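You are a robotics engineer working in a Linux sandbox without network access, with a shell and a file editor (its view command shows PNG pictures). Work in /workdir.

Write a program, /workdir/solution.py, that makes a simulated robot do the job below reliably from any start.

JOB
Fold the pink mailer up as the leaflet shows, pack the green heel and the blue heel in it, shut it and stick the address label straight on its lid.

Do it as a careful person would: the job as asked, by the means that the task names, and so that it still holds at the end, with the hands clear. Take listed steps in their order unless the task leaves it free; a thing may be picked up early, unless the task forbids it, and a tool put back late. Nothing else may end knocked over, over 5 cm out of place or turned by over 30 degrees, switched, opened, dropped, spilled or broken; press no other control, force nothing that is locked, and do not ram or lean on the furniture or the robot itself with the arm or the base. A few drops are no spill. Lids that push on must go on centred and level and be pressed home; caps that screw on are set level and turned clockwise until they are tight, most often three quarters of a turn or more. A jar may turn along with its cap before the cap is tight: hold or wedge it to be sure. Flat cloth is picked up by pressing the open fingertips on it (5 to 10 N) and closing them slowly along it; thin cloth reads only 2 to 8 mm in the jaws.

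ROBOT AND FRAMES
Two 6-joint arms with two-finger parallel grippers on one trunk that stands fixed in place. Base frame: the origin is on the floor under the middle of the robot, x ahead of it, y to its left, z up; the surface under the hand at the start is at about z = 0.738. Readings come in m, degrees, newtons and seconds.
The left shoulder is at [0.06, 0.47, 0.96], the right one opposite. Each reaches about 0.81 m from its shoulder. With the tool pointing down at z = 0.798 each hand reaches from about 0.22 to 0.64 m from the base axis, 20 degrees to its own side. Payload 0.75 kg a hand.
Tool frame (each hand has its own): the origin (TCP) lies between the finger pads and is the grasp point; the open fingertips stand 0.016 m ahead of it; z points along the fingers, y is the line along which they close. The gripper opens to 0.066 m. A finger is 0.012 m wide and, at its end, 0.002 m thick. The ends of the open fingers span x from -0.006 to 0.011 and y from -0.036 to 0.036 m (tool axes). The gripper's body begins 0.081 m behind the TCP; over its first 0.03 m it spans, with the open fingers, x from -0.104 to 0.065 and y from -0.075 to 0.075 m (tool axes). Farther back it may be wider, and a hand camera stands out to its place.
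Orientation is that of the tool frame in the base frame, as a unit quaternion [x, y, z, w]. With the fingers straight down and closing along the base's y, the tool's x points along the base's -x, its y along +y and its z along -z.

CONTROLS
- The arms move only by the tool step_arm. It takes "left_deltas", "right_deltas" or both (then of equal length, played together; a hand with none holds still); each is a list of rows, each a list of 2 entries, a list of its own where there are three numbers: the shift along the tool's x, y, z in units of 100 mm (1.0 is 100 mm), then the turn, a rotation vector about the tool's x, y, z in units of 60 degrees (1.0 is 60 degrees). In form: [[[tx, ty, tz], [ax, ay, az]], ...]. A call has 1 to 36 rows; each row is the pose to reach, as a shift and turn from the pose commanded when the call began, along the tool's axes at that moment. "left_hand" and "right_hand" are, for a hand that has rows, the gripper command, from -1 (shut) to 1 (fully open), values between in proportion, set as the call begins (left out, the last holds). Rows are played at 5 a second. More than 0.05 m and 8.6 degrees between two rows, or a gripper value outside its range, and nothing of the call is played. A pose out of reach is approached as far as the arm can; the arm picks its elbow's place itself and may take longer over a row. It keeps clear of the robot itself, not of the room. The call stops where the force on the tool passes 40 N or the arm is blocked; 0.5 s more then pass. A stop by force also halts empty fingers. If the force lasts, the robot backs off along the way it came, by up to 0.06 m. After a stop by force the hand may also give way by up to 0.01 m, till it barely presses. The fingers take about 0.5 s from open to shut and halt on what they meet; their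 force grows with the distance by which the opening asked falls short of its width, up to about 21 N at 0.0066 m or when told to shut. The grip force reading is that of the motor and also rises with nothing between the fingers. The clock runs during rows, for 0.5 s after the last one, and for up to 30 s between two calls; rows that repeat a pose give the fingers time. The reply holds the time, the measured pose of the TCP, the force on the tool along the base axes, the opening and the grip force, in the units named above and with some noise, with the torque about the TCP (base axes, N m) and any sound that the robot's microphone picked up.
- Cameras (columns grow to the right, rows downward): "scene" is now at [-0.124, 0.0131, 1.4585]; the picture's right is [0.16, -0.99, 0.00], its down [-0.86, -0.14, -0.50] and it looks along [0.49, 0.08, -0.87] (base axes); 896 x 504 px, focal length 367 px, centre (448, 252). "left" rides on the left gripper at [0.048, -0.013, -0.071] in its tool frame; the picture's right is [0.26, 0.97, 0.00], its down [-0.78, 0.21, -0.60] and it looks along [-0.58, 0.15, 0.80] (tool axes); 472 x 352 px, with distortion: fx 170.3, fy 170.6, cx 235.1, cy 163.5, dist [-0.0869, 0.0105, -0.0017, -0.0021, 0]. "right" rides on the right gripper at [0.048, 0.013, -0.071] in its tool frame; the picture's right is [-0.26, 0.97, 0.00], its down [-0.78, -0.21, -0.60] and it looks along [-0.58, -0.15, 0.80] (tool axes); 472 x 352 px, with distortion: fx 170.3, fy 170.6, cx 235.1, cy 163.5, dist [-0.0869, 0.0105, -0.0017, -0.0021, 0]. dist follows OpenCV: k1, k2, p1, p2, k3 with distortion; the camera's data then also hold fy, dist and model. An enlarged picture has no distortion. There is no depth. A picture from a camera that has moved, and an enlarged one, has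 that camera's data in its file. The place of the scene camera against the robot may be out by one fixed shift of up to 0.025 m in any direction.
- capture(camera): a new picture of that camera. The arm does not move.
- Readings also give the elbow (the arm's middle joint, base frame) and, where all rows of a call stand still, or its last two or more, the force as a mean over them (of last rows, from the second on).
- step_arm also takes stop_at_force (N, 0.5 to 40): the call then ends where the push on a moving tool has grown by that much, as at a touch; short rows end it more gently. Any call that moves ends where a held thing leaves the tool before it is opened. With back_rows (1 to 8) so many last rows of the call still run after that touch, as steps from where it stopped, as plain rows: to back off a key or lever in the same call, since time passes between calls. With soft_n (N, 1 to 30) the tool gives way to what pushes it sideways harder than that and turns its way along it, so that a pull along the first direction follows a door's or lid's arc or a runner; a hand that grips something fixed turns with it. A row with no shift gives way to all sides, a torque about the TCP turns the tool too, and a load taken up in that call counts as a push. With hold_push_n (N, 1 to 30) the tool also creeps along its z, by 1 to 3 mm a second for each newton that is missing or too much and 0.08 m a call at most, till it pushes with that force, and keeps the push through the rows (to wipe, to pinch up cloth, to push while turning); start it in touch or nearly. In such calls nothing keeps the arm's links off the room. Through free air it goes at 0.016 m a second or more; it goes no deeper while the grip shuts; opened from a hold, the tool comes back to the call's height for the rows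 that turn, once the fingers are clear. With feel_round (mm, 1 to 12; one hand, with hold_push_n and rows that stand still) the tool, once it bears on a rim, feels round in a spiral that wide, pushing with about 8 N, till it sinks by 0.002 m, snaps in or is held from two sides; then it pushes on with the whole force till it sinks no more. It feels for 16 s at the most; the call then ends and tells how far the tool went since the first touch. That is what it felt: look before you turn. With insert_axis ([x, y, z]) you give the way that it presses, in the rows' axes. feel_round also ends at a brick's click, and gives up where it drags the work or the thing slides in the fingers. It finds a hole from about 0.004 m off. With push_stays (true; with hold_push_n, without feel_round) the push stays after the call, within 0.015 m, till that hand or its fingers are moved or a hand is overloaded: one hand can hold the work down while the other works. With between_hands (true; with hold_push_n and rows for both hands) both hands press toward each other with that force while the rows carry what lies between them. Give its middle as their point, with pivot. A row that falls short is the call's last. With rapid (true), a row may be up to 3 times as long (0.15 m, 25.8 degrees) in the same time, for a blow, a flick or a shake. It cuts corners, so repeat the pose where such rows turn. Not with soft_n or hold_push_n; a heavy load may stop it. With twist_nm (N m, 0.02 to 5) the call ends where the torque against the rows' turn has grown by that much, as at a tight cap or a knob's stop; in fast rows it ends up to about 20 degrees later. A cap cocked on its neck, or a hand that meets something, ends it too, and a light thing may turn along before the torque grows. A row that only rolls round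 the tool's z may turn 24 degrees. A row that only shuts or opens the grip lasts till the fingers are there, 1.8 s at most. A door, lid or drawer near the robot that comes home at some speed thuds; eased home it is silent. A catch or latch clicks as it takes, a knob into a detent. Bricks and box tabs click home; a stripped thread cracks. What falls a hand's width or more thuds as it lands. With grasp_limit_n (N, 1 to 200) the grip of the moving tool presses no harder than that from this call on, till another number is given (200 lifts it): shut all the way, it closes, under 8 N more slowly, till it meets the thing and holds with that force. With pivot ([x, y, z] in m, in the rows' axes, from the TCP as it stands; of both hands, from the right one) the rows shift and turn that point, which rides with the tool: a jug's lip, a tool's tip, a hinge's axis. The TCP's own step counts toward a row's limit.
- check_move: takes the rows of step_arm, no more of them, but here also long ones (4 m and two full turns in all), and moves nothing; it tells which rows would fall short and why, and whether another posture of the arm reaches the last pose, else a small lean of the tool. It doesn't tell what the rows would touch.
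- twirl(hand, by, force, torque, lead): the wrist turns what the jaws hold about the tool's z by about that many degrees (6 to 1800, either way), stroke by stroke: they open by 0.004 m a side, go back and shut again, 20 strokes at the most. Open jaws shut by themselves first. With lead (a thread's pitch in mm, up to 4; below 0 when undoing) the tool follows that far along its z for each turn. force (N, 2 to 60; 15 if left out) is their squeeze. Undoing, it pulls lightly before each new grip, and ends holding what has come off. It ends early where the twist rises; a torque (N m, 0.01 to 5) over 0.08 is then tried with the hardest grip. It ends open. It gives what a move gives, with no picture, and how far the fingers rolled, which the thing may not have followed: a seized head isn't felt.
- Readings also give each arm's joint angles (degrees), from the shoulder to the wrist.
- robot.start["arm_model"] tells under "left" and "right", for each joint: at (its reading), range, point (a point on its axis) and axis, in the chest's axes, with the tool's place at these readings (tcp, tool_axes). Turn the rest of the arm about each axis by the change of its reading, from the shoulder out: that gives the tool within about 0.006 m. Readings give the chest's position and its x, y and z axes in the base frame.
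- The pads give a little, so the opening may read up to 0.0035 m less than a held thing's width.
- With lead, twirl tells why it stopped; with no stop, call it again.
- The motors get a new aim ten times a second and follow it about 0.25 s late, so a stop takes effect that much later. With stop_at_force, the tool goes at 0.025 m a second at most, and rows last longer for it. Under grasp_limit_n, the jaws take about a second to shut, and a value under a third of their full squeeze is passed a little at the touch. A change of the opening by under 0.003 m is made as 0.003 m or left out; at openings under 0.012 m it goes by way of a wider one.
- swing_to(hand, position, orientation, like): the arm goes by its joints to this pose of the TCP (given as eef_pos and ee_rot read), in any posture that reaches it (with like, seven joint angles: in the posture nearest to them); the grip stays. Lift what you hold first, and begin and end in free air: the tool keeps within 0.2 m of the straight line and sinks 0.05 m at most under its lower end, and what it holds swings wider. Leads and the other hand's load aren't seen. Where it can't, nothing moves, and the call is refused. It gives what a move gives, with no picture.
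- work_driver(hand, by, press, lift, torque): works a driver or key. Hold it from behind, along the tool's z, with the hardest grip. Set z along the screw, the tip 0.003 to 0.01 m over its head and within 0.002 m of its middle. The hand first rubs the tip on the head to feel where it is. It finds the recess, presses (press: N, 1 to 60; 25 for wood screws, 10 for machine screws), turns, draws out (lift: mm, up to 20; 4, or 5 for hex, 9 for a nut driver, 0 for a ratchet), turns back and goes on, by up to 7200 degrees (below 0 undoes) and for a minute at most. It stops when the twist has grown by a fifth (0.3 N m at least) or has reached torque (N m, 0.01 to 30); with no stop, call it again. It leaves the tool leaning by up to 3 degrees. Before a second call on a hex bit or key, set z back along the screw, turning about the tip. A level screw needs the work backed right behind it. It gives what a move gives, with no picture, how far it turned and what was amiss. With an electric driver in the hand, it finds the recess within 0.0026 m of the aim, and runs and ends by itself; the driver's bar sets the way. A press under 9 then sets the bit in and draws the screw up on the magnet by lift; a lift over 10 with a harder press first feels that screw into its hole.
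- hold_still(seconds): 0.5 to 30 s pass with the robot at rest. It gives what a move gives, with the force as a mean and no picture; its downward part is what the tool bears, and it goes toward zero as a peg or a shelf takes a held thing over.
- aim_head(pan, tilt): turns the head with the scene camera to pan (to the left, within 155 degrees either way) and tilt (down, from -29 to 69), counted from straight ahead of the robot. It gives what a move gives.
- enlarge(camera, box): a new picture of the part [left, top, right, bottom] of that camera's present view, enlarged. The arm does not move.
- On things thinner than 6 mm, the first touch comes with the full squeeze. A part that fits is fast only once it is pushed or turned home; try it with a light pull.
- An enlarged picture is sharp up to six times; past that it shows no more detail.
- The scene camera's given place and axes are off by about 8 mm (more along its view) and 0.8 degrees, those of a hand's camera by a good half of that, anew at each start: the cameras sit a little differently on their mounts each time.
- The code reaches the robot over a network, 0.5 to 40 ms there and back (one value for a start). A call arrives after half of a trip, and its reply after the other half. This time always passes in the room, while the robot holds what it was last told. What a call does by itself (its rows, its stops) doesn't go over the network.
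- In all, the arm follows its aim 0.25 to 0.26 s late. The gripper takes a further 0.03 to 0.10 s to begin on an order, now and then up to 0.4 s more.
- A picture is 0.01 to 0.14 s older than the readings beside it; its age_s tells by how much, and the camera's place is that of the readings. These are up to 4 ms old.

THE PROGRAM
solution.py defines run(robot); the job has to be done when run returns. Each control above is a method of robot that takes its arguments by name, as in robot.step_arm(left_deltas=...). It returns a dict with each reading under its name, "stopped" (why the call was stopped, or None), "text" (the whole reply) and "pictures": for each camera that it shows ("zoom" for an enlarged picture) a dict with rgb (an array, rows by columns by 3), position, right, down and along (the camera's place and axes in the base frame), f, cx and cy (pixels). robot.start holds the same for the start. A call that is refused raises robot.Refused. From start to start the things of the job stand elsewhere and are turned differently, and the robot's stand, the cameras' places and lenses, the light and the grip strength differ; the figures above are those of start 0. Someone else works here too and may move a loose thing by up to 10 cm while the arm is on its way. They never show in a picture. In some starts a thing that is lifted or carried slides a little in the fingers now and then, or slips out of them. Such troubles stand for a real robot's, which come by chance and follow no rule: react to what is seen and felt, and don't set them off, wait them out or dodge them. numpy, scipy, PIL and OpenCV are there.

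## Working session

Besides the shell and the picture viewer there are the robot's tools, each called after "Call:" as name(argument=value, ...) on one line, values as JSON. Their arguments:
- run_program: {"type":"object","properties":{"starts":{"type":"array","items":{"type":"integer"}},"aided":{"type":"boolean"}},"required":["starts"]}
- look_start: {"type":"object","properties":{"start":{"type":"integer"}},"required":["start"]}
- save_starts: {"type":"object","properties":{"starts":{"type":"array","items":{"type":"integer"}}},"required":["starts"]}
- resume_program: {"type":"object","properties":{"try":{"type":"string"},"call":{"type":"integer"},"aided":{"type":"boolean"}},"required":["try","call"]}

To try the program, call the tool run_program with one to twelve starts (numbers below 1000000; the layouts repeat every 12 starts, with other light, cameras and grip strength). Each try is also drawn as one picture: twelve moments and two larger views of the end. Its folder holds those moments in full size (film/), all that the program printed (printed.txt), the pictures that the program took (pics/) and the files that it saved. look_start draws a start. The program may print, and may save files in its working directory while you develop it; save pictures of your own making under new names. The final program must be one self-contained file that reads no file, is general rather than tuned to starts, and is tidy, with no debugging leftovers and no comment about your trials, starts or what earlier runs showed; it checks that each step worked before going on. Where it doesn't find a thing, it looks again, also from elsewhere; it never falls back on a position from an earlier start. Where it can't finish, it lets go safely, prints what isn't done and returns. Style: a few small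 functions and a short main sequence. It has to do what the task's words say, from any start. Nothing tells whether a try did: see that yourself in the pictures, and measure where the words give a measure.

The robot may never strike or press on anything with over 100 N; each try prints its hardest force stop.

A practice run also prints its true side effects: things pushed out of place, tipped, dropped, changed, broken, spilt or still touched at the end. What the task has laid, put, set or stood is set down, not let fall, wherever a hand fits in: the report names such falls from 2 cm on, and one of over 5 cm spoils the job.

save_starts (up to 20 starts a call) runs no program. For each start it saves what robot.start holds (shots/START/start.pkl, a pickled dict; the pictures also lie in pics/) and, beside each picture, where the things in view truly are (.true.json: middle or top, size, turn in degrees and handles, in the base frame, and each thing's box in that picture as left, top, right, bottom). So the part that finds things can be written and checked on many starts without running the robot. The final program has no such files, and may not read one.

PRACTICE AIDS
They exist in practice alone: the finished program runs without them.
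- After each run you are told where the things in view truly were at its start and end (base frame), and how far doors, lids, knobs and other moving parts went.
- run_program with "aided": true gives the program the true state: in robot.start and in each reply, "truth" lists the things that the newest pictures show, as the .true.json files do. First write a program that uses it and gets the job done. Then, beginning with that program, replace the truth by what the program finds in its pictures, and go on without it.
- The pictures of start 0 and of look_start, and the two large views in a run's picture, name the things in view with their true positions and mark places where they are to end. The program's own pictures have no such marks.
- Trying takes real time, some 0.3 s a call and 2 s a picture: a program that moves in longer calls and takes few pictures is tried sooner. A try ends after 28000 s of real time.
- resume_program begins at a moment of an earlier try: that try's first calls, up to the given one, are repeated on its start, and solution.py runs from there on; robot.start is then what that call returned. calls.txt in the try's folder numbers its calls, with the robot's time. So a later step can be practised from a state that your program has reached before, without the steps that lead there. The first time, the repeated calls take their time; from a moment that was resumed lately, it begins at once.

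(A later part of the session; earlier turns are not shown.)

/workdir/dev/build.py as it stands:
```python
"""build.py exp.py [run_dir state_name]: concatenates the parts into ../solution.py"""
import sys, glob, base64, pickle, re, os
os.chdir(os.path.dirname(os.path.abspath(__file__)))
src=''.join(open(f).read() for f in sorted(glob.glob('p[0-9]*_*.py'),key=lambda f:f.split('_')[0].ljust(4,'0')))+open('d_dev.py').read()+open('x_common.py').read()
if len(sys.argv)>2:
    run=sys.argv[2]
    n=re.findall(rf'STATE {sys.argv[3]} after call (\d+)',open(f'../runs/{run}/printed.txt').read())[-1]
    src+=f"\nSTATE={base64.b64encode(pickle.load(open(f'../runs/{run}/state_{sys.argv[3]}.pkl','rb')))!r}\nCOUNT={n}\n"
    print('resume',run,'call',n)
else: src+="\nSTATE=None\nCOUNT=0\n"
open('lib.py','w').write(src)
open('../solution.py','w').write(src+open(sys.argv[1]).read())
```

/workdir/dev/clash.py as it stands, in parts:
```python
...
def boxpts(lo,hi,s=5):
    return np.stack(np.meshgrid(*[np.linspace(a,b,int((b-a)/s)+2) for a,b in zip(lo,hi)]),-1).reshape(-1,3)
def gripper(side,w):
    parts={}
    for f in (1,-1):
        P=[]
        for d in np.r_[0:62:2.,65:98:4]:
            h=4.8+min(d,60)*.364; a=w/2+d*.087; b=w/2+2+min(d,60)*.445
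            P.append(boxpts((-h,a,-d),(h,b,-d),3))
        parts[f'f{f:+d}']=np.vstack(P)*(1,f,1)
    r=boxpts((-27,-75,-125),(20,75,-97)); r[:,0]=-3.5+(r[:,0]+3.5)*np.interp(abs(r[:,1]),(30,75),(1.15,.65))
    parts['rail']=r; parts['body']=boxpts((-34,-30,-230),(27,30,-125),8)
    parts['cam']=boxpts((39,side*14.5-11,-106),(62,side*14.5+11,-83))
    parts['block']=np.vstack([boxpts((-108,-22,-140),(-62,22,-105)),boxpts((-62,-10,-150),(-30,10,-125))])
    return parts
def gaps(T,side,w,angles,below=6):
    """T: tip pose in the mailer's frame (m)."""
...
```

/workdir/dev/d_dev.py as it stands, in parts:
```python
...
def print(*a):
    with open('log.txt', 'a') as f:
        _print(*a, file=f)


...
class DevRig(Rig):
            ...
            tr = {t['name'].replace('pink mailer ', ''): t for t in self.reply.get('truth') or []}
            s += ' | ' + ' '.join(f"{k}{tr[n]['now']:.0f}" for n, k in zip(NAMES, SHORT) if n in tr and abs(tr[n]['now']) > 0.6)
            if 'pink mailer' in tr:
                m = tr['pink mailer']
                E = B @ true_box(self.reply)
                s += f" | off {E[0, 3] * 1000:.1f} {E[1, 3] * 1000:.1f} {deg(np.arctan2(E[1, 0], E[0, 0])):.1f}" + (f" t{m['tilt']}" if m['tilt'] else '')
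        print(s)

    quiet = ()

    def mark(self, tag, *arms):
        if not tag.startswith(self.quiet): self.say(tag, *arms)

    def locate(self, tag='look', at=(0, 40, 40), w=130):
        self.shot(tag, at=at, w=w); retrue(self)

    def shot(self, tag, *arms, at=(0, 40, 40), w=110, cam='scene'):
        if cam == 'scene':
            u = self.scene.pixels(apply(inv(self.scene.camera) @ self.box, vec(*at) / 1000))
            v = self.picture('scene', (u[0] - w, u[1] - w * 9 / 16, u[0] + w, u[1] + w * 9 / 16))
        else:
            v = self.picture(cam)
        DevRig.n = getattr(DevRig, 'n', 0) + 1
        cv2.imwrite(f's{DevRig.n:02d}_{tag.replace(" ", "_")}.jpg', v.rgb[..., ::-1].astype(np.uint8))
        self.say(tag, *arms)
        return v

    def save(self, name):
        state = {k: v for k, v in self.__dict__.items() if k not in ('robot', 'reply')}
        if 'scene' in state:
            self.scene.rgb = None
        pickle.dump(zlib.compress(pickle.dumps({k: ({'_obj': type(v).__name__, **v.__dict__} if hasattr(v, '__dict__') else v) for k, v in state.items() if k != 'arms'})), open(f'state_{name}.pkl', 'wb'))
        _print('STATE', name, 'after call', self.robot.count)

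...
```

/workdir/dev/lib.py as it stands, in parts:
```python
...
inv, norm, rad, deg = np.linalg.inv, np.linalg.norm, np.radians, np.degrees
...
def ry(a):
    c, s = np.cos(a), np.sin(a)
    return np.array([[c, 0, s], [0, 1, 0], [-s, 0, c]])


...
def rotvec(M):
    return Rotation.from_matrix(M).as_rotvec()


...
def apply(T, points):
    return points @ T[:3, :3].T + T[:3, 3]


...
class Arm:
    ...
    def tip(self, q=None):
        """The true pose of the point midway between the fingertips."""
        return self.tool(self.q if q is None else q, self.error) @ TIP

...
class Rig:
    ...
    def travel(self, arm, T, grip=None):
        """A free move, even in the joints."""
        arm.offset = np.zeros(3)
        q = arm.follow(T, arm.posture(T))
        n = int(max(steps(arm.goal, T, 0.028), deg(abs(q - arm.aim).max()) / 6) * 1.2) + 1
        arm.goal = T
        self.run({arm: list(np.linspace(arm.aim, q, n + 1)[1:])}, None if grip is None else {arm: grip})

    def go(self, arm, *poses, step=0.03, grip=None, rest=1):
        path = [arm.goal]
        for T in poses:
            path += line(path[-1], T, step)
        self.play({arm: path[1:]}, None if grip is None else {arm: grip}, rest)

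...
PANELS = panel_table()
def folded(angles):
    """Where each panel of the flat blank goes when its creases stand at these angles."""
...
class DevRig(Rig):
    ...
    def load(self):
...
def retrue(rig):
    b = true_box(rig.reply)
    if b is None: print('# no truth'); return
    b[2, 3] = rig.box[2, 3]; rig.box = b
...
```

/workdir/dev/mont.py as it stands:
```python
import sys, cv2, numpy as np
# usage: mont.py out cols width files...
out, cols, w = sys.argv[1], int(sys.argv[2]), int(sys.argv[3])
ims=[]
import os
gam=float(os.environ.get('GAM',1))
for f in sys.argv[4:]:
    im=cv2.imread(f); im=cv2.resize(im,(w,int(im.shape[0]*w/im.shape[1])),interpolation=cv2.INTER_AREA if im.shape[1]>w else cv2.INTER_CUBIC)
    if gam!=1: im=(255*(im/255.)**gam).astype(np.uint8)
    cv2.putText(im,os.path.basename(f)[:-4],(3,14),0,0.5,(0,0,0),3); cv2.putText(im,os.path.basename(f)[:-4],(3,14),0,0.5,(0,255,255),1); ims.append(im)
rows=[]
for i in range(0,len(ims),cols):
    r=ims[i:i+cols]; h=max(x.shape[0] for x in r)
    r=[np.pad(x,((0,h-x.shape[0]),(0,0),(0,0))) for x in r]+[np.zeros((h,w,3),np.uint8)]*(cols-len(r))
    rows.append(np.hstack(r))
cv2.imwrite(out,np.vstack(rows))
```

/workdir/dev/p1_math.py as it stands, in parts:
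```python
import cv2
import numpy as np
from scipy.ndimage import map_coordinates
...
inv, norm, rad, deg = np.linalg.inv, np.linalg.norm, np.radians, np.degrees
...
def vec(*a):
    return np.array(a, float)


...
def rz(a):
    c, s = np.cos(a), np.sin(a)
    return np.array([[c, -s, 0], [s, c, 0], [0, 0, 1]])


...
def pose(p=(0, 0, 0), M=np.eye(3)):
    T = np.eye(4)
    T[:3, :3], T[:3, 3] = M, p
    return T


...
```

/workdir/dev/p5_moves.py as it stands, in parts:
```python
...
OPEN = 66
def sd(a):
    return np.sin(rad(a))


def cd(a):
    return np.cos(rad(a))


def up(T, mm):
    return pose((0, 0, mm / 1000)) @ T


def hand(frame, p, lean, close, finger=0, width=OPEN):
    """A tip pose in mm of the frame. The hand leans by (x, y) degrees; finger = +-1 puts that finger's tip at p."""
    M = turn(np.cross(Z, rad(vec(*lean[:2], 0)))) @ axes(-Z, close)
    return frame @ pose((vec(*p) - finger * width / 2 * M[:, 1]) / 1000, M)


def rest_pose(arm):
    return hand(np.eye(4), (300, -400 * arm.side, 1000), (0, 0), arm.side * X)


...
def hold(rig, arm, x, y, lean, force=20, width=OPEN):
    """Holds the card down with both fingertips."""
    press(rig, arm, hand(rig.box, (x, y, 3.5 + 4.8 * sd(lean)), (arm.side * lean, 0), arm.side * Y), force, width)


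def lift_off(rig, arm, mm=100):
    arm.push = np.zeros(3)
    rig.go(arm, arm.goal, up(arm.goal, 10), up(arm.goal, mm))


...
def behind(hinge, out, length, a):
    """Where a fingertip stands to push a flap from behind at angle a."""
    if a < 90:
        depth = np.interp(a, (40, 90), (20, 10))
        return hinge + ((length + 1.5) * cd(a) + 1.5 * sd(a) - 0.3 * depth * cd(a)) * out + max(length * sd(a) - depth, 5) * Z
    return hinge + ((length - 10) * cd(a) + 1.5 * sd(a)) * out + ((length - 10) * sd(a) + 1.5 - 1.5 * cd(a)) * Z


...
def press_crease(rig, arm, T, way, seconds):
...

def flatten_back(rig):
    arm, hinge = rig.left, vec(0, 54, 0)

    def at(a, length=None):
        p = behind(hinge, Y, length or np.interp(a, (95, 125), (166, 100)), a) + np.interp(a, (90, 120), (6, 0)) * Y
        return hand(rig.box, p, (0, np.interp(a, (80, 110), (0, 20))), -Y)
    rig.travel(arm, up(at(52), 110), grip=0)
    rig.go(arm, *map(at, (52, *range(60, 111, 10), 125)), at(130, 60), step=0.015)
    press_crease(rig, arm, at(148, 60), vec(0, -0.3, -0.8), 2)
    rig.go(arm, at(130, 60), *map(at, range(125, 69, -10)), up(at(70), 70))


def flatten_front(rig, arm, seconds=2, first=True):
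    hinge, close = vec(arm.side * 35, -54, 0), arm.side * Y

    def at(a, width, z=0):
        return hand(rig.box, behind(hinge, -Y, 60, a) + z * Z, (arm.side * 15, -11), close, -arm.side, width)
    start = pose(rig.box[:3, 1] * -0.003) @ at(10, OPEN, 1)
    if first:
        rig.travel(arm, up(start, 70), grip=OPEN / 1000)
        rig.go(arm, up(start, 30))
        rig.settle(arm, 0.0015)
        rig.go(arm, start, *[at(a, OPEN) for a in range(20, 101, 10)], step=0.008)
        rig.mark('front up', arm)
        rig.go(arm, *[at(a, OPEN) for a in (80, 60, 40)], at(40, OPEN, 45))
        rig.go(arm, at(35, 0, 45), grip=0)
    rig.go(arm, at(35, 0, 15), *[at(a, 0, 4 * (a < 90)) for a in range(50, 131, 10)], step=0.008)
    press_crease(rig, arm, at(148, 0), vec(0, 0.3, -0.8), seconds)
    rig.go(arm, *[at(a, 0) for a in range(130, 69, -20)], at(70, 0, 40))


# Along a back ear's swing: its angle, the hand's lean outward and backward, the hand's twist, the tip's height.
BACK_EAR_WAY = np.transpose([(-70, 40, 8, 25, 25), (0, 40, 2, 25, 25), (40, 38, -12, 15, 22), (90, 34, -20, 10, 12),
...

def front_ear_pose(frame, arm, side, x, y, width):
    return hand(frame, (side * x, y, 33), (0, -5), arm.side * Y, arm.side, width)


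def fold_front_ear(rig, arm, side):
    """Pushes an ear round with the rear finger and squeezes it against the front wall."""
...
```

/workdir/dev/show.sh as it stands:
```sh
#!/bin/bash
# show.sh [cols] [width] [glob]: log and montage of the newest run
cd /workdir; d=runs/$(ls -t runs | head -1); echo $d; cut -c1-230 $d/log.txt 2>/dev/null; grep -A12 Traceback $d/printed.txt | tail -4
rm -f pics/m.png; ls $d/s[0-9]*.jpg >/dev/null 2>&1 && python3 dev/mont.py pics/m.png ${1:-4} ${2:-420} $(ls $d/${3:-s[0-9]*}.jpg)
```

View /workdir/pics/m.png

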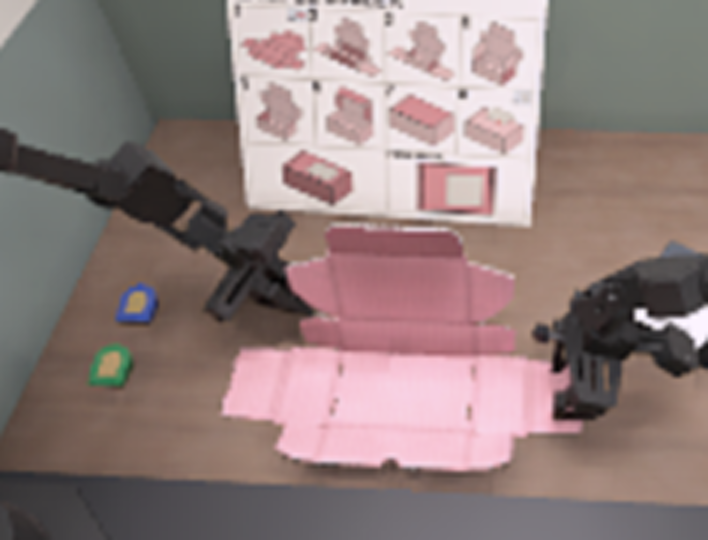

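```bash
cd /workdir/dev
python3 - <<'E'
s=open('p5_moves.py').read()
a=s.index('# Along a back ear'); b=s.index('def front_ear_pose')
s=s[:a]+'''# Along a back ear's swing: its angle, the hand's lean outward and backward, its twist, the fingertip's height and gap.
BACK_EAR_WAY = np.transpose([(-8, 36, 7, 28, 17, 3), (25, 36, 6, 30, 18, 5), (60, 35, -5, 30, 23, 7), (90, 34, -14, 30, 27, 7),
                             (120, 32, -20, 30, 29, 6), (150, 30, -24, 30, 29, 5), (175, 30, -24, 30, 29, 3)])


def back_ear_pose(frame, side, e):
    out, back, twist, z, gap = (np.interp(e, BACK_EAR_WAY[0], row) for row in BACK_EAR_WAY[1:])
    p = (side * (85 + 38 * cd(max(e, -10)) + gap * sd(e)), 54 - 38 * sd(e) + gap * cd(e), z)
    return hand(frame, p, (side * out, back), rz(rad(side * twist)) @ -Y, -1, 40)


def fold_back_ear(rig, arm):
    """Swings an ear right round, so that it springs back to square."""
    def at(e):
        return back_ear_pose(rig.box, arm.side, e)
    outside = pose(rig.box[:3, 0] * arm.side * 0.025) @ up(at(-30), 45)
    rig.travel(arm, pose(rig.box[:3, 0] * arm.side * 0.03) @ up(outside, 50), grip=0.04)
    rig.go(arm, outside, at(-30))
    for angles in ((-10, 5, 20, 35), (50, 65, 80, 95), (110, 125, 140), (155, 175)):
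        rig.go(arm, *map(at, angles), step=0.006)
        rig.mark(f'ear{angles[-1]}', arm)
    rig.go(arm, *map(at, range(160, 69, -15)), pose(rig.box[:3, 0] * arm.side * 0.06) @ up(at(70), 90))


'''+s[b:]
a=s.index('def flatten_back'); b=s.index('def flatten_front')
s=s[:a]+'''def behind_lid(rig, a, length=None):
    p = behind(vec(0, 54, 0), Y, length or np.interp(a, (95, 125), (166, 100)), a) + np.interp(a, (90, 120), (6, 0)) * Y
    return hand(rig.box, p, (0, np.interp(a, (80, 110), (0, 20))), -Y)


def flatten_back(rig):
    arm, at = rig.left, partial(behind_lid, rig)
    rig.travel(arm, up(at(52), 110), grip=0)
    rig.go(arm, *map(at, (52, *range(60, 111, 10), 125)), at(130, 60), step=0.015)
    press_crease(rig, arm, at(148, 60), vec(0, -0.3, -0.8), 2)
    rig.go(arm, at(130, 60), *map(at, range(125, 69, -10)), up(at(70), 70))


def right_back(rig):
    arm, at = rig.left, partial(behind_lid, rig)
    rig.travel(arm, pose(-0.2 * rig.box[:3, 0]) @ up(at(70), 90), grip=0)
    rig.go(arm, up(at(50), 125), at(50))
    rig.go(arm, *map(at, (60, 75, 92, 75)), up(at(75), 90), step=0.015)


'''+s[b:]
open('p5_moves.py','w').write(s)
s=open('p1_math.py').read()
s=s.replace("import cv2\n","from functools import partial\n\nimport cv2\n",1)
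open('p1_math.py','w').write(s)
s=open('d_dev.py').read()
s=s.replace('''    quiet = ()
''','''    quiet = ()
    seen_q = []

    def run(self, routes, grips=None, rest=1):
        for a, r in routes.items(): DevRig.seen_q += [(a.name[0], *deg(q)) for q in r]
        super().run(routes, grips, rest)

    def joints_report(self, tag):
        for n in 'lr':
            Q = np.array([q[1:] for q in DevRig.seen_q if q[0] == n])
            if len(Q): print('#', tag, n, 'q3>%.0f |q4|<%.0f q5 %.0f..%.0f q6 %.0f..%.0f q2<%.0f' % (Q[:, 2].min(), abs(Q[:, 3]).max(), Q[:, 4].min(), Q[:, 4].max(), Q[:, 5].min(), Q[:, 5].max(), Q[:, 1].max()))
        DevRig.seen_q = []
''')
s=s.replace('''        self.shot(tag, at=at, w=w); retrue(self)''','''        if type(self.robot._r).__name__ == 'Fake': return self.joints_report(tag)
        self.shot(tag, at=at, w=w); retrue(self)''')
open('d_dev.py','w').write(s)
E
cat > t1.py <<'E'
from clash import *
for side in (1,-1):
 for e in (-30,0,20,40,60,90,120,150,170):
    ang={('back',0):86,('tuck',0):19,('front',0):17,('back ear',side):max(e,-12)}
    T=back_ear_pose(np.eye(4),side,e); P=np.vstack(list(gripper(side,40).values()))@T[:3,:3].T+T[:3,3]*1000
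    print(e,gaps(T,side,40,ang,12),'xmax',P[P[:,2]<85,0].max().round())
E
cat > e14.py <<'E'

@guarded
def run(rig, L, R):
    rig.quiet = ('leg', 'landed', 'carry')
    rig.travel(L, rest_pose(L))
    fold_back_ear(rig, L); right_back(rig); rig.locate('lbe')
    rig.go(L, pose((0, .2, 0)) @ L.goal)
    hold(rig, L, -185, 0, 8, 18); lift_off(rig, R); rig.save('g')
    fold_back_ear(rig, R); rig.locate('rbe'); rig.save('h')
    flatten_front(rig, R, 0.5); rig.locate('F')
    flatten_front(rig, R, 20, False); rig.locate('F20'); rig.save('i')
    fold_front_ear(rig, R, 1); rig.locate('rfe')
    hold(rig, R, 185, 0, 8, 18); lift_off(rig, L); rig.save('j')
    fold_front_ear(rig, L, -1); rig.travel(L, rest_pose(L)); rig.locate('lfe'); rig.save('k')
E
python3 build.py e14.py 035_start3 f && python3 dry.py 20 | grep -v STATE; python3 t1.py | sed 's/f.1\/floor [0-9][0-9];* *//g'
```

```text
resume 035_start3 call 211
# lbe l q3>22 |q4|<150 q5 19..107 q6 -50..131 q2<52
# rbe l q3>60 |q4|<17 q5 30..93 q6 98..128 q2<29
# rbe r q3>77 |q4|<53 q5 8..50 q6 -110..139 q2<49
# F r q3>56 |q4|<40 q5 24..53 q6 -95..171 q2<55
# F20 r q3>56 |q4|<8 q5 45..52 q6 161..171 q2<55
# rfe r q3>34 |q4|<6 q5 57..83 q6 160..167 q2<63
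# lfe l q3>117 |q4|<17 q5 30..83 q6 98..147 q2<21
# lfe r q3>39 |q4|<7 q5 45..81 q6 142..161 q2<57
dry ok, s 167.4
-30 f+1/floor 4; f-1/backearr 7@z46; block/wingr 5@z142 xmax 245.0
0 f+1/floor 4; f-1/backearr -3@z47 xmax 247.0
20 f+1/floor 4; f-1/backearr -1@z21; f-1/wingr 12@z87 xmax 247.0
40 f+1/floor 3; f-1/backearr -1@z23 xmax 242.0
60 f+1/floor 3; f-1/backearr 0@z25; rail/wingr 8@z129 xmax 233.0
90 f+1/floor 2; f-1/backearr 1@z30 xmax 214.0
120 f+1/floor 2; f-1/backearr 2@z31 xmax 190.0
150 f+1/floor 1; f-1/backearr 3@z29 xmax 171.0
170 f+1/floor 1; f-1/back 4@z64; f-1/lid 3@z69; f-1/backearr 0@z29; f-1/wingr 2@z87; rail/lid 12@z135; rail/wingr 8@z134 xmax 165.0
-30 f+1/floor 4; f-1/backearl 7@z46; cam/wingl -4@z117 xmax -117.0
0 f+1/floor 4; f-1/backearl -3@z47 xmax -119.0
20 f+1/floor 4; f-1/backearl -1@z21; f-1/wingl 12@z87 xmax -118.0
40 f+1/floor 3; f-1/backearl -1@z23 xmax -114.0
60 f+1/floor 3; f-1/backearl 0@z25; rail/wingl 9@z127 xmax -106.0
90 f+1/floor 2; f-1/backearl 1@z30 xmax -88.0
120 f+1/floor 2; f-1/backearl 2@z31 xmax -67.0
150 f+1/floor 1; f-1/backearl 3@z29 xmax -50.0
170 f+1/floor 1; f-1/back 4@z64; f-1/lid 3@z69; f-1/backearl 0@z29; f-1/wingl 2@z87; rail/lid 12@z135; rail/wingl 4@z133 xmax -44.0
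```

```bash
cd /workdir/dev && python3 - <<'E'
s=open('p5_moves.py').read()
a=s.index('BACK_EAR_WAY = '); b=s.index('def back_ear_pose')
s=s[:a]+'''BACK_EAR_WAY = np.transpose([(-30, 38, 2, 28, 21, 3), (0, 37, 6, 28, 19, 3), (25, 36, 6, 30, 19, 5), (60, 35, -5, 30, 25, 7), (90, 34, -14, 28, 29, 7),
                             (120, 32, -21, 24, 30, 6), (150, 30, -27, 18, 30, 5), (175, 30, -28, 15, 30, 3)])


'''+s[b:]
s=s.replace("hinge, close = vec(arm.side * 35, -54, 0), arm.side * Y","hinge = vec(arm.side * 20, -54, 0)").replace("(arm.side * 15, -11), close, -arm.side, width)","(arm.side * 20, -11), -Y, 1, width)")
s=s.replace("(0, -5), arm.side * Y, arm.side, width)","(side * 10, -5), -Y, -1, width)")
open('p5_moves.py','w').write(s)
E
python3 build.py e14.py 035_start3 f && python3 dry.py 20 | grep -v STATE; python3 t1.py | sed 's/f.1\/floor [0-9][0-9];* *//g' | grep -E '^(-30|0|150|170)'
```

```text
resume 035_start3 call 211
# lbe l q3>22 |q4|<164 q5 22..107 q6 -50..131 q2<52
# rbe l q3>60 |q4|<17 q5 30..93 q6 98..128 q2<29
# rbe r q3>78 |q4|<54 q5 7..50 q6 -111..139 q2<49
# F r q3>54 |q4|<38 q5 25..49 q6 -94..-8 q2<56
# F20 r q3>54 |q4|<7 q5 40..48 q6 -20..-8 q2<56
# rfe r q3>53 |q4|<4 q5 45..65 q6 -24..-13 q2<54
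# lfe l q3>119 |q4|<17 q5 22..83 q6 98..134 q2<21
# lfe r q3>54 |q4|<7 q5 45..64 q6 -14..144 q2<49
dry ok, s 166.6
-30 f+1/floor 4; f-1/backearr 5@z48 xmax 246.0
0 f+1/floor 5; f-1/backearr -3@z46 xmax 248.0
150 f+1/floor 2; f-1/backearr 3@z33 xmax 166.0
170 f+1/floor 2; f-1/back 7@z29; f-1/lid 8@z61; f-1/backearr 1@z29; f-1/wingr 8@z66; rail/wingr 11@z130 xmax 158.0
-30 f+1/floor 4; f-1/backearl 5@z48; cam/wingl 4@z120 xmax -117.0
0 f+1/floor 5; f-1/backearl -3@z46 xmax -119.0
150 f+1/floor 2; f-1/backearl 3@z33 xmax -50.0
170 f+1/floor 2; f-1/back 7@z29; f-1/lid 8@z61; f-1/backearl 1@z29; f-1/wingl 8@z66; rail/wingl 9@z128 xmax -44.0
```

```bash
cd /workdir/dev && python3 - <<'E'
s=open('p5_moves.py').read()
s=s.replace("(60, 35, -5, 30, 25, 7), (90, 34, -14, 28, 29, 7)","(60, 35, -5, 30, 26, 7), (90, 34, -14, 28, 31, 7)").replace("(120, 32, -21, 24, 30, 6), (150, 30, -27, 18, 30, 5), (175, 30, -28, 15, 30, 3)","(120, 32, -21, 22, 32, 6), (150, 31, -26, 14, 31, 5), (175, 31, -27, 12, 31, 3)")
open('p5_moves.py','w').write(s)
E
python3 build.py e14.py 035_start3 f && python3 dry.py 1 | grep -v STATE
```

```text
resume 035_start3 call 211
# lbe l q3>22 |q4|<159 q5 22..107 q6 -42..131 q2<52
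dry ok, s 166.6
```

Call:
resume_program(try="035_start3", call=211, aided=true)

```text
start 3: the program ran to its end; ended at 370 s after 28 calls; force stops 1, the hardest at 40 N; side effects: sp box right back ear is still touched; sp box right side is still touched; sp box left inner is still touched; sp box right dust is still touched; picture: runs/038_start3/film.png
truly, at the start (base frame, m): pink mailer middle [0.337, 0.037, 0.745], turned -104.0 degrees; green heel middle [0.36, 0.385, 0.753], turned -7.0 degrees; pink mailer inside top [0.341, 0.036, 0.747], turned -104.0 degrees; blue heel middle [0.531, 0.244, 0.753], turned 15.0 degrees; address label middle [0.428, -0.192, 0.819], turned -121.0 degrees; pink mailer right outer wall middle [0.308, -0.078, 0.745], turned to -0.0 degrees (shut 90.0, open 0.0); pink mailer right back ear middle [0.391, -0.089, 0.745], turned to 0.0 degrees (shut 90.0, open 0.0); pink mailer right wall top middle [0.3, -0.111, 0.745], turned to 0.0 degrees (shut 90.0, open 0.0); pink mailer back wall middle [0.419, 0.016, 0.745], turned to -0.0 degrees (shut 90.0, open 0.0); pink mailer right inner wall middle [0.292, -0.143, 0.745], turned to 0.0 degrees (shut 90.0, open 0.0); pink mailer right front ear middle [0.23, -0.048, 0.745], turned to -0.0 degrees (shut 90.0, open 0.0); pink mailer right lid wing middle [0.476, -0.101, 0.745], turned to 0.0 degrees (shut 90.0, open 0.0); pink mailer front wall middle [0.256, 0.058, 0.745], turned to 0.0 degrees (shut 90.0, open 0.0); pink mailer lid middle [0.5, -0.004, 0.745], turned to -0.0 degrees (shut 90.0, open 0.0); label feeder middle [0.469, -0.217, 0.781], turned -121.0 degrees; pink mailer left back ear middle [0.445, 0.122, 0.745], turned to 0.0 degrees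 (shut 90.0, open 0.0)
truly, at the end (base frame, m): pink mailer middle [0.347, 0.146, 0.753], turned -92.0 degrees; green heel middle [0.359, 0.501, 0.753], turned 0.0 degrees; pink mailer inside top [0.351, 0.146, 0.754], turned -92.0 degrees; blue heel middle [0.458, 0.501, 0.753], turned 1.0 degrees; address label middle [0.428, -0.192, 0.819], turned -121.0 degrees; pink mailer right back ear middle [0.383, 0.046, 0.791], turned to 44.6 degrees (shut 90.0, open 0.0); pink mailer left inner wall middle [0.352, 0.332, 0.745], turned to 0.3 degrees (shut 90.0, open 0.0); pink mailer left wall top middle [0.351, 0.299, 0.745], turned to -0.3 degrees (shut 90.0, open 0.0); pink mailer right outer wall middle [0.344, 0.028, 0.753], turned to -17.1 degrees (shut 90.0, open 0.0); pink mailer left outer wall middle [0.35, 0.265, 0.745], turned to 4.8 degrees (shut 90.0, open 0.0); pink mailer right wall top middle [0.343, -0.005, 0.746], turned to 6.0 degrees (shut 90.0, open 0.0); pink mailer right lid wing middle [0.399, 0.055, 0.874], turned to 5.0 degrees (shut 90.0, open 0.0); pink mailer right inner wall middle [0.342, -0.038, 0.746], turned to 5.6 degrees (shut 90.0, open 0.0); pink mailer left back ear middle [0.382, 0.237, 0.775], turned to 80.3 degrees (shut 90.0, open 0.0); pink mailer back wall middle [0.403, 0.147, 0.783], turned to 87.5 degrees (shut 90.0, open 0.0); pink mailer left front ear middle [0.269, 0.258, 0.753], turned to 3.2 degrees (shut 90.0, open 0.0)
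truly, parts that move: pink mailer right outer wall turns from 90 (shut) to 0 (open) degrees: -0 at the start, -18.8 to -0 on the way, -17.1 at the end; pink mailer right back ear turns from 90 (shut) to 0 (open) degrees: 0 at the start, -11.5 to 45 on the way, 44.6 at the end; pink mailer right wall top turns from 90 (shut) to 0 (open) degrees: 0 at the start, -0.2 to 8.5 on the way, 6 at the end; pink mailer back wall turns from 90 (shut) to 0 (open) degrees: -0 at the start, -0 to 87.5 on the way, 87.5 at the end; pink mailer right inner wall turns from 90 (shut) to 0 (open) degrees: 0 at the start, 0 to 5.8 on the way, 5.6 at the end; pink mailer right front ear turns from 90 (shut) to 0 (open) degrees: -0 at the start, -0 to 1.3 on the way, 1.3 at the end; pink mailer right lid wing turns from 90 (shut) to 0 (open) degrees: 0 at the start, 0 to 9.7 on the way, 5 at the end; pink mailer front wall turns from 90 (shut) to 0 (open) degrees: 0 at the start, 0 to 17 on the way, 17 at the end
STATE g after call 232
```

```bash
cd /workdir && dev/show.sh 3 500
```

```text
runs/038_start3
ear35 | l (-129,22,16) m(-1,2,0) F(0,7,-4) w40.3 g0.7 | lbe35 rfe1 rbe-12 | off -0.2 0.1 -0.1
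ear95 | l (-96,0,21) m(-1,1,-1) F(1,5,-4) w40.0 g0.0 | lbe92 rfe1 rbe-12 | off -0.2 0.1 -0.1
ear140 | l (-64,9,19) m(-2,0,-2) F(-3,-4,3) w39.8 g0.0 | F17 B77 lbe129 rbe-12 | off -0.2 0.1 -0.1
ear175 | l (-49,30,19) m(0,0,-2) F(-3,-5,3) w39.8 g0.1 | B67 lbe157 rfe1 rbe-12 | off -0.0 0.1 -0.0
lbe | B84 L1 T20 rfe1 rbe-10 | off -0.0 0.0 -0.0
ear35 | r (130,22,13) m(2,2,-3) F(-5,6,-4) w40.0 g0.3 | lbe80 rfe1 rbe18 | off -1.1 -6.8 -2.5
ear95 | r (105,15,23) m(10,16,1) F(22,-5,12) w39.6 g0.1 | lfe3 lbe80 lo5 rfe1 rbe31 ro-19 rt8 ri5 rw10 | off -5.8 -13.1 -4.5 t5
   ! stops so far: 1, the hardest at 40 N
   ! stopped in row 6 (right hand): the force on the tool passed its limit at 40 N (the readings are from after the stop); the commanded pose is now the me
FAILED stopped in row 6 (right hand): the force on the tool passed its limit at 40 N (the readings are from after the stop); the commanded pose is now the measured one
failed | l (-192,1,4) m(-7,1,0) F(-4,-1,11) w64.6 g0.1 | r (87,38,27) m(25,29,6) F(-3,4,0) w38.6 g0.0 | B88 lfe3 lbe80 lo5 rbe45 ro-17 rt6 ri6 rw5 | off -12.3 -0.8 -1.5 t5
```

View /workdir/pics/m.png

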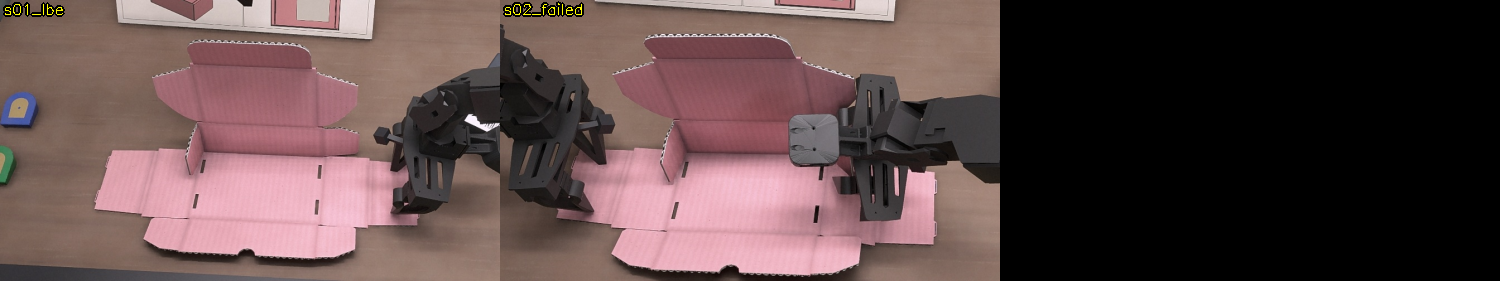

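```bash
cd /workdir/dev
cat > e14.py <<'E'

@guarded
def run(rig, L, R):
    rig.quiet = ('leg', 'landed', 'carry', 'press ')
    lift_off(rig, L, 30); hold(rig, L, -165, 0, 18, 30); rig.mark('held', L)
    fold_back_ear(rig, R); rig.locate('rbe'); rig.save('h')
    flatten_front(rig, R, 0.5); rig.locate('F')
    flatten_front(rig, R, 20, False); rig.locate('F20'); rig.save('i')
    fold_front_ear(rig, R, 1); rig.locate('rfe')
    rig.go(R, pose((0, -.13, .02)) @ R.goal)
    hold(rig, R, 165, 0, 15, 30); lift_off(rig, L); rig.save('j')
    fold_front_ear(rig, L, -1); rig.travel(L, rest_pose(L)); rig.locate('lfe'); rig.save('k')
E
python3 build.py e14.py 038_start3 g && python3 dry.py 0 | grep -v STATE
```

```text
resume 038_start3 call 232
dry ok, s 132.0
```

Call:
resume_program(try="038_start3", call=232, aided=true)

```text
start 3: the program ran to its end; ended at 380 s after 15 calls; force stops 1, the hardest at 47 N; side effects: sp box right back ear is still touched; sp box right side is still touched; sp box left inner is still touched; sp box right dust is still touched; picture: runs/039_start3/film.png
truly, at the start (base frame, m): pink mailer middle [0.337, 0.037, 0.745], turned -104.0 degrees; green heel middle [0.36, 0.385, 0.753], turned -7.0 degrees; pink mailer inside top [0.341, 0.036, 0.747], turned -104.0 degrees; blue heel middle [0.531, 0.244, 0.753], turned 15.0 degrees; address label middle [0.428, -0.192, 0.819], turned -121.0 degrees; pink mailer right outer wall middle [0.308, -0.078, 0.745], turned to -0.0 degrees (shut 90.0, open 0.0); pink mailer right back ear middle [0.391, -0.089, 0.745], turned to 0.0 degrees (shut 90.0, open 0.0); pink mailer right wall top middle [0.3, -0.111, 0.745], turned to 0.0 degrees (shut 90.0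, open 0.0); pink mailer back wall middle [0.419, 0.016, 0.745], turned to -0.0 degrees (shut 90.0, open 0.0); pink mailer right inner wall middle [0.292, -0.143, 0.745], turned to 0.0 degrees (shut 90.0, open 0.0); pink mailer right front ear middle [0.23, -0.048, 0.745], turned to -0.0 degrees (shut 90.0, open 0.0); pink mailer right lid wing middle [0.476, -0.101, 0.745], turned to 0.0 degrees (shut 90.0, open 0.0); pink mailer front wall middle [0.256, 0.058, 0.745], turned to 0.0 degrees (shut 90.0, open 0.0); pink mailer lid middle [0.5, -0.004, 0.745], turned to -0.0 degrees (shut 90.0, open 0.0); label feeder middle [0.469, -0.217, 0.781], turned -121.0 degrees; pink mailer left back ear middle [0.445, 0.122, 0.745], turned to 0.0 degrees (shut 90.0, open 0.0)
truly, at the end (base frame, m): pink mailer middle [0.359, 0.139, 0.752], turned -87.0 degrees; green heel middle [0.359, 0.501, 0.753], turned 0.0 degrees; pink mailer inside top [0.363, 0.139, 0.753], turned -87.0 degrees; blue heel middle [0.458, 0.501, 0.753], turned 1.0 degrees; address label middle [0.428, -0.192, 0.819], turned -121.0 degrees; pink mailer right back ear middle [0.394, 0.049, 0.787], turned to 69.8 degrees (shut 90.0, open 0.0); pink mailer left inner wall middle [0.35, 0.324, 0.745], turned to 0.7 degrees (shut 90.0, open 0.0); pink mailer left wall top middle [0.352, 0.291, 0.745], turned to -0.8 degrees (shut 90.0, open 0.0); pink mailer right outer wall middle [0.364, 0.02, 0.754], turned to -13.4 degrees (shut 90.0, open 0.0); pink mailer left outer wall middle [0.354, 0.257, 0.745], turned to 4.4 degrees (shut 90.0, open 0.0); pink mailer right wall top middle [0.366, -0.013, 0.748], turned to 3.4 degrees (shut 90.0, open 0.0); pink mailer left back ear middle [0.385, 0.231,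 0.774], turned to 80.3 degrees (shut 90.0, open 0.0); pink mailer right inner wall middle [0.367, -0.046, 0.747], turned to 3.2 degrees (shut 90.0, open 0.0); pink mailer right lid wing middle [0.412, 0.05, 0.873], turned to 4.5 degrees (shut 90.0, open 0.0); pink mailer right front ear middle [0.282, 0.027, 0.769], turned to 1.3 degrees (shut 90.0, open 0.0); pink mailer left front ear middle [0.273, 0.244, 0.753], turned to 2.7 degrees (shut 90.0, open 0.0)
truly, parts that move: pink mailer right outer wall turns from 90 (shut) to 0 (open) degrees: -0 at the start, -13.6 to -0 on the way, -13.4 at the end; pink mailer right back ear turns from 90 (shut) to 0 (open) degrees: 0 at the start, -11.5 to 71.6 on the way, 69.8 at the end; pink mailer right wall top turns from 90 (shut) to 0 (open) degrees: 0 at the start, -0.2 to 3.5 on the way, 3.4 at the end; pink mailer back wall turns from 90 (shut) to 0 (open) degrees: -0 at the start, -0 to 84 on the way, 83.7 at the end; pink mailer right inner wall turns from 90 (shut) to 0 (open) degrees: 0 at the start, 0 to 3.3 on the way, 3.2 at the end; pink mailer right front ear turns from 90 (shut) to 0 (open) degrees: -0 at the start, -0 to 1.3 on the way, 1.3 at the end; pink mailer right lid wing turns from 90 (shut) to 0 (open) degrees: 0 at the start, 0 to 4.5 on the way, 4.5 at the end; pink mailer front wall turns from 90 (shut) to 0 (open) degrees: 0 at the start, 0 to 17 on the way, 17 at the end
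```

```bash
cd /workdir && dev/show.sh 3 500
```

```text
runs/039_start3
held | l (-168,-2,5) m(-3,-2,0) F(-3,-4,31) w65.1 g0.1 | lbe80 rbe-10 | off -0.0 0.7 -0.1
ear35 | r (130,23,14) m(2,3,-2) F(-4,5,-4) w40.0 g0.1 | lbe80 rfe1 rbe34 | off -0.0 0.7 -0.1
ear95 | r (103,18,27) m(8,19,6) F(20,-2,11) w40.0 g0.0 | lfe3 lbe80 lo5 rfe1 rbe72 ro-13 rt2 ri2 rw4 | off -0.2 1.3 -0.1 t5
   ! stops so far: 1, the hardest at 47 N
   ! stopped in row 6 (left hand): the force on the tool passed its limit at 47 N (the readings are from after the stop); the commanded pose is now the mea
FAILED stopped in row 6 (left hand): the force on the tool passed its limit at 47 N (the readings are from after the stop); the commanded pose is now the measured one
failed | l (-171,-1,5) m(-6,-1,0) F(-5,-5,11) w64.9 g0.1 | r (92,39,26) m(29,30,5) F(-2,2,0) w39.8 g0.1 | lfe3 lbe80 lo4 lt-1 li1 rfe1 rbe70 ro-14 rt3 ri3 rw4 | off -5.2 10.9 2.8 t4
```

View /workdir/pics/m.png

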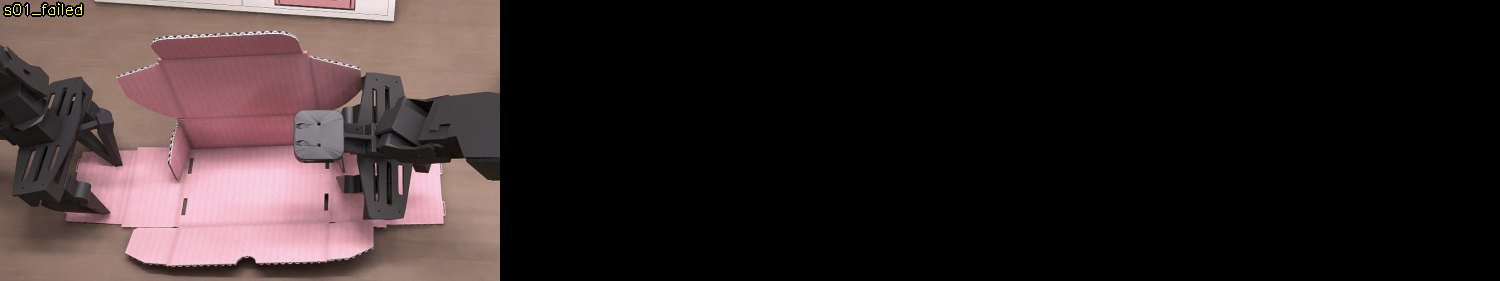

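```bash
cd /workdir/dev && cat > t2.py <<'E'
from clash import *
import pickle
rig=DevRig.__new__(DevRig); rig.robot=type('C',(),{'_r':None})(); rig.load()
log=[e for e in pickle.load(open('../runs/039_start3/log.pkl','rb')) if 'right' in e]
for i in (-3,-2):
  T=inv(rig.box)@rig.right.tip(log[i]['right'][0]); A=inv(rig.box)@rig.right.tip(log[i]['right'][1]); print(deg(log[i]['right'][0]),deg(log[i]['right'][1]))
  W=back_ear_pose(np.eye(4),1,35 if i==-3 else 95); print((T[:3,3]*1000).round(),deg(rotvec(T[:3,:3]@W[:3,:3].T)))
  for t in (0,5):
    M=ry(rad(-t)); p=vec(-.088,0,0); F=pose(p-M@p,M)
    print(t,gaps(inv(F)@T,1,40,{('back',0):84,('back ear',1):72 if i==-2 else 34,('wing',1):4},15))
for e in range(30,125,10): print(e,gaps(back_ear_pose(np.eye(4),1,e),1,40,{('back',0):84,('back ear',1):e},20).split('backearr')[-1])
E
python3 t2.py
```

```text
[  48.2   43.5   88.5   52.4   31.6 -109.5] [  48.5   43.2   88.8   53.1   31.6 -110. ]
[130.  23.  14.] [ 0.1 -0.4 -0.3]
0 f+1/floor 3; f-1/floor 14; f-1/backearr 2@z22; f-1/wingr 10@z89
5 f+1/floor -17; f-1/floor -5; f-1/backearr 4@z6; cam/floor 12
[ 57.6  40.2  93.8  31.1   8.3 -81.2] [ 59.6  40.6  93.9  31.1   8.4 -83.2]
[103.  18.  27.] [-0.9  1.8 -3. ]
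0 f+1/floor 12; f+1/backearr 11@z18; f-1/backearr -1@z39; rail/wingr 12@z140
5 f+1/floor -5; f+1/backearr 14@z8; f-1/backearr 2@z23
30  -2@z23; f-1/wingr 10@z90; rail/wingr 17@z120
40  -1@z24; f-1/wingr 15@z91; rail/wingr 11@z125
50  -1@z26; rail/wingr 7@z130
60  -0@z28; rail/wingr 11@z131
70  0@z31; rail/wingr 16@z130
80  1@z32; rail/wingr 19@z128
90  1@z34
100  2@z34
110  2@z34
120  3@z35
```

```bash
cd /workdir/dev && cat > t2.py <<'E'
from clash import *
import pickle
rig=DevRig.__new__(DevRig); rig.robot=type('C',(),{'_r':None})(); rig.load()
for run,c,yaw,t,B,w,e,o in (('039',(.359,.139,.752),-87.2,4.4,83.7,4.5,70,-13.4),('038',(.347,.146,.753),-91.7,4.8,87.5,5,44.6,-17)):
  log=[e for e in pickle.load(open(f'../runs/{run}_start3/log.pkl','rb')) if 'right' in e]
  F=pose(c,rz(rad(yaw))@ry(rad(-t)))@pose((0,0,-.0015)); T=inv(F)@rig.right.tip(log[-1]['right'][0])
  ang={('back',0):B,('back ear',1):e,('wing',1):w,('outer',1):o}; P=folded(ang)['wing',1]
  print((apply(F,apply(P,vec(99,168,1.5))/1000)*1000).round(),gaps(T,1,40,ang,30))
  print(apply(inv(T),apply(P,PANELS['wing',1][3][3:])/1000)*1000)
E
python3 t2.py; python3 - <<'E'
import cv2
a=cv2.imread('/workdir/runs/039_start3/s01_failed.jpg'); b=cv2.imread('/workdir/runs/038_start3/s02_failed.jpg')
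import numpy as np
cv2.imwrite('/workdir/pics/m.png',np.hstack([cv2.resize(x[80:420,480:860],None,fx=1.8,fy=1.8,interpolation=cv2.INTER_CUBIC) for x in (a,b)]))
E
```

```text
[428.  52. 873.] f+1/floor -3; f+1/backearr 8@z10; f-1/floor 15; f-1/back 17@z24; f-1/lid 28@z42; f-1/backearr 3@z23; f-1/wingr 21@z87; rail/wingr 17@z128; cam/floor 30
[[ -18.7  -63.7  -38.3]
 [ -15.7  -69.5  -52. ]
 [ -13.7  -79.5  -73.3]
 [ -28.4  -97.3  -96.2]
 [ -79.  -109.7  -80.1]]
[401.  55. 875.] f+1/floor -5; f+1/backearr 0@z6; f-1/floor 15; f-1/back 9@z22; f-1/lid 21@z43; f-1/backearr 2@z59; f-1/wingr -3@z88; rail/wingr 4@z122; cam/floor 27
[[ -23.3  -43.9  -48.8]
 [ -20.7  -48.5  -63.1]
 [ -19.2  -56.7  -85.1]
 [ -34.2  -73.4 -108.6]
 [ -83.2  -89.9  -91.3]]
```

View /workdir/pics/m.png

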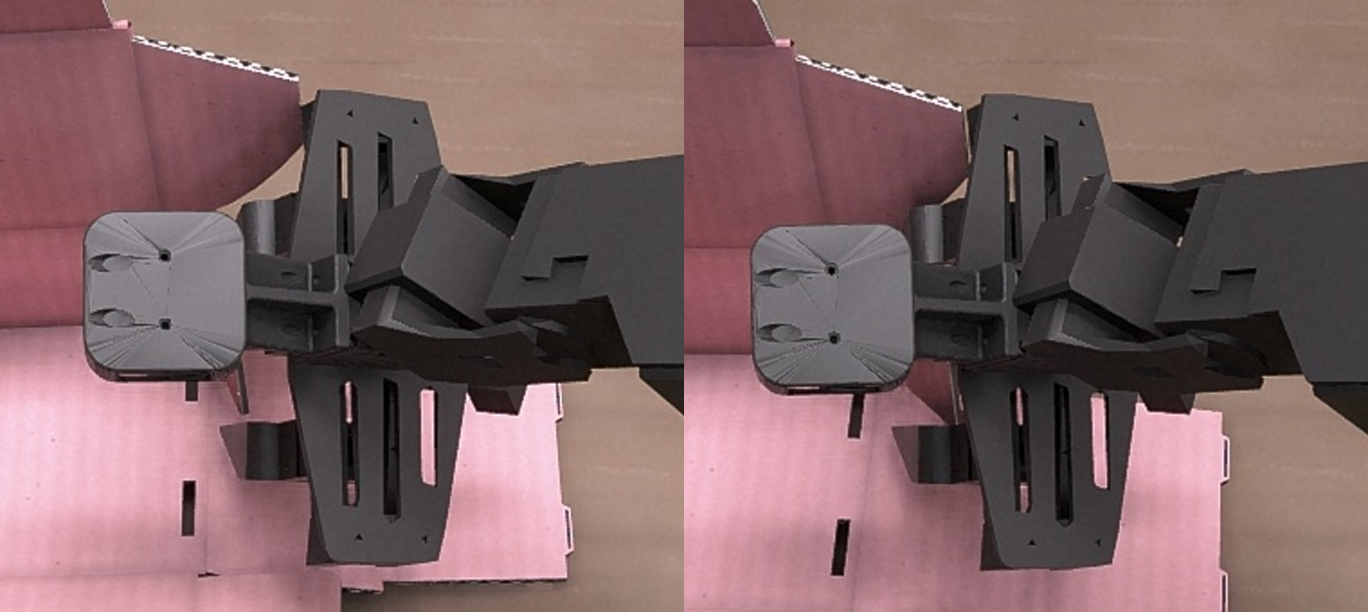

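```bash
cd /workdir/dev && python3 - <<'E'
s=open('clash.py').read()
s=s.replace("(1.15,.65))","(1.42,.92))")
s=s.replace("        parts[f'f{f:+d}']","        P.append(boxpts((-37,w/2+6,-97),(30,w/2+26,-78)))\n        parts[f'f{f:+d}']")
open('clash.py','w').write(s)
s=open('p5_moves.py').read()
a=s.index('BACK_EAR_WAY = '); b=s.index('def back_ear_pose')
s=s[:a]+'''BACK_EAR_WAY = np.transpose([(-30, 38, 2, 28, 22, 3), (-10, 38, 4, 20, 19, 3), (10, 38, 5, 8, 16, 4), (30, 38, 3, 0, 15, 5), (60, 38, -8, -4, 19, 7),
                             (90, 37, -18, 0, 25, 7), (120, 34, -25, 5, 30, 6), (150, 31, -29, 10, 32, 5), (175, 31, -30, 12, 33, 3)])


'''+s[b:]
open('p5_moves.py','w').write(s)
E
cat > t1.py <<'E'
from clash import *
for e in (-30,-10,10,30,45,60,90,120,150,170):
  o=[]
  for side in (1,-1):
   for B in (84,94) if 0<e<100 else (84,):
    ang={('back',0):B,('tuck',0):19,('front',0):17,('back ear',side):max(e,-12)}
    o+=[g for g in gaps(back_ear_pose(np.eye(4),side,e),side,40,ang,14).split('; ') if ('floor' not in g and 'ear' not in g) or (side==1 and B==84)]
  print(e,' '.join(o))
E
python3 build.py e14.py 038_start3 g && python3 dry.py 3 | grep -v STATE; python3 t1.py
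```

```text
resume 038_start3 call 232
# rbe l q3>127 |q4|<40 q5 29..46 q6 75..101 q2<21
# rbe r q3>79 |q4|<126 q5 -17..50 q6 -166..134 q2<49
# F r q3>54 |q4|<47 q5 19..49 q6 -72..-8 q2<56
dry ok, s 131.2
-30 f+1/floor 5 f-1/backearr 3@z47 f-1/wingr 12@z107 cam/wingl 8@z118
-10 f+1/floor 7 f-1/floor 13 f-1/backearr -5@z46 f-1/wingr 11@z105 cam/wingl 9@z117
10 f+1/floor 10 f-1/floor 10 f-1/backearr -0@z19 block/wingr 14@z143 block/wingr 4@z145 cam/wingl 7@z117 cam/wingl -2@z119
30 f+1/floor 11 f-1/floor 9 f-1/backearr 0@z18 block/wingr 1@z142 cam/wingl -6@z125
45 f+1/floor 10 f-1/floor 11 f-1/backearr 1@z20 f-1/wingr 14@z102 f-1/wingr 10@z102 block/wingr 12@z146 cam/wingl 9@z132
60 f+1/floor 9 f-1/floor 13 f-1/backearr 1@z22 f-1/wingr 6@z105 f-1/wingl 13@z101
90 f+1/floor 7 f-1/backearr 2@z28 rail/wingr 8@z129 rail/wingl 13@z125
120 f+1/floor 6 f-1/backearr 2@z33
150 f+1/floor 4 f-1/backearr 4@z35
170 f+1/floor 4 f-1/back 8@z32 f-1/lid 12@z61 f-1/backearr 3@z32 f-1/wingr 12@z66 f-1/back 8@z32 f-1/lid 12@z61 f-1/wingl 12@z66
```

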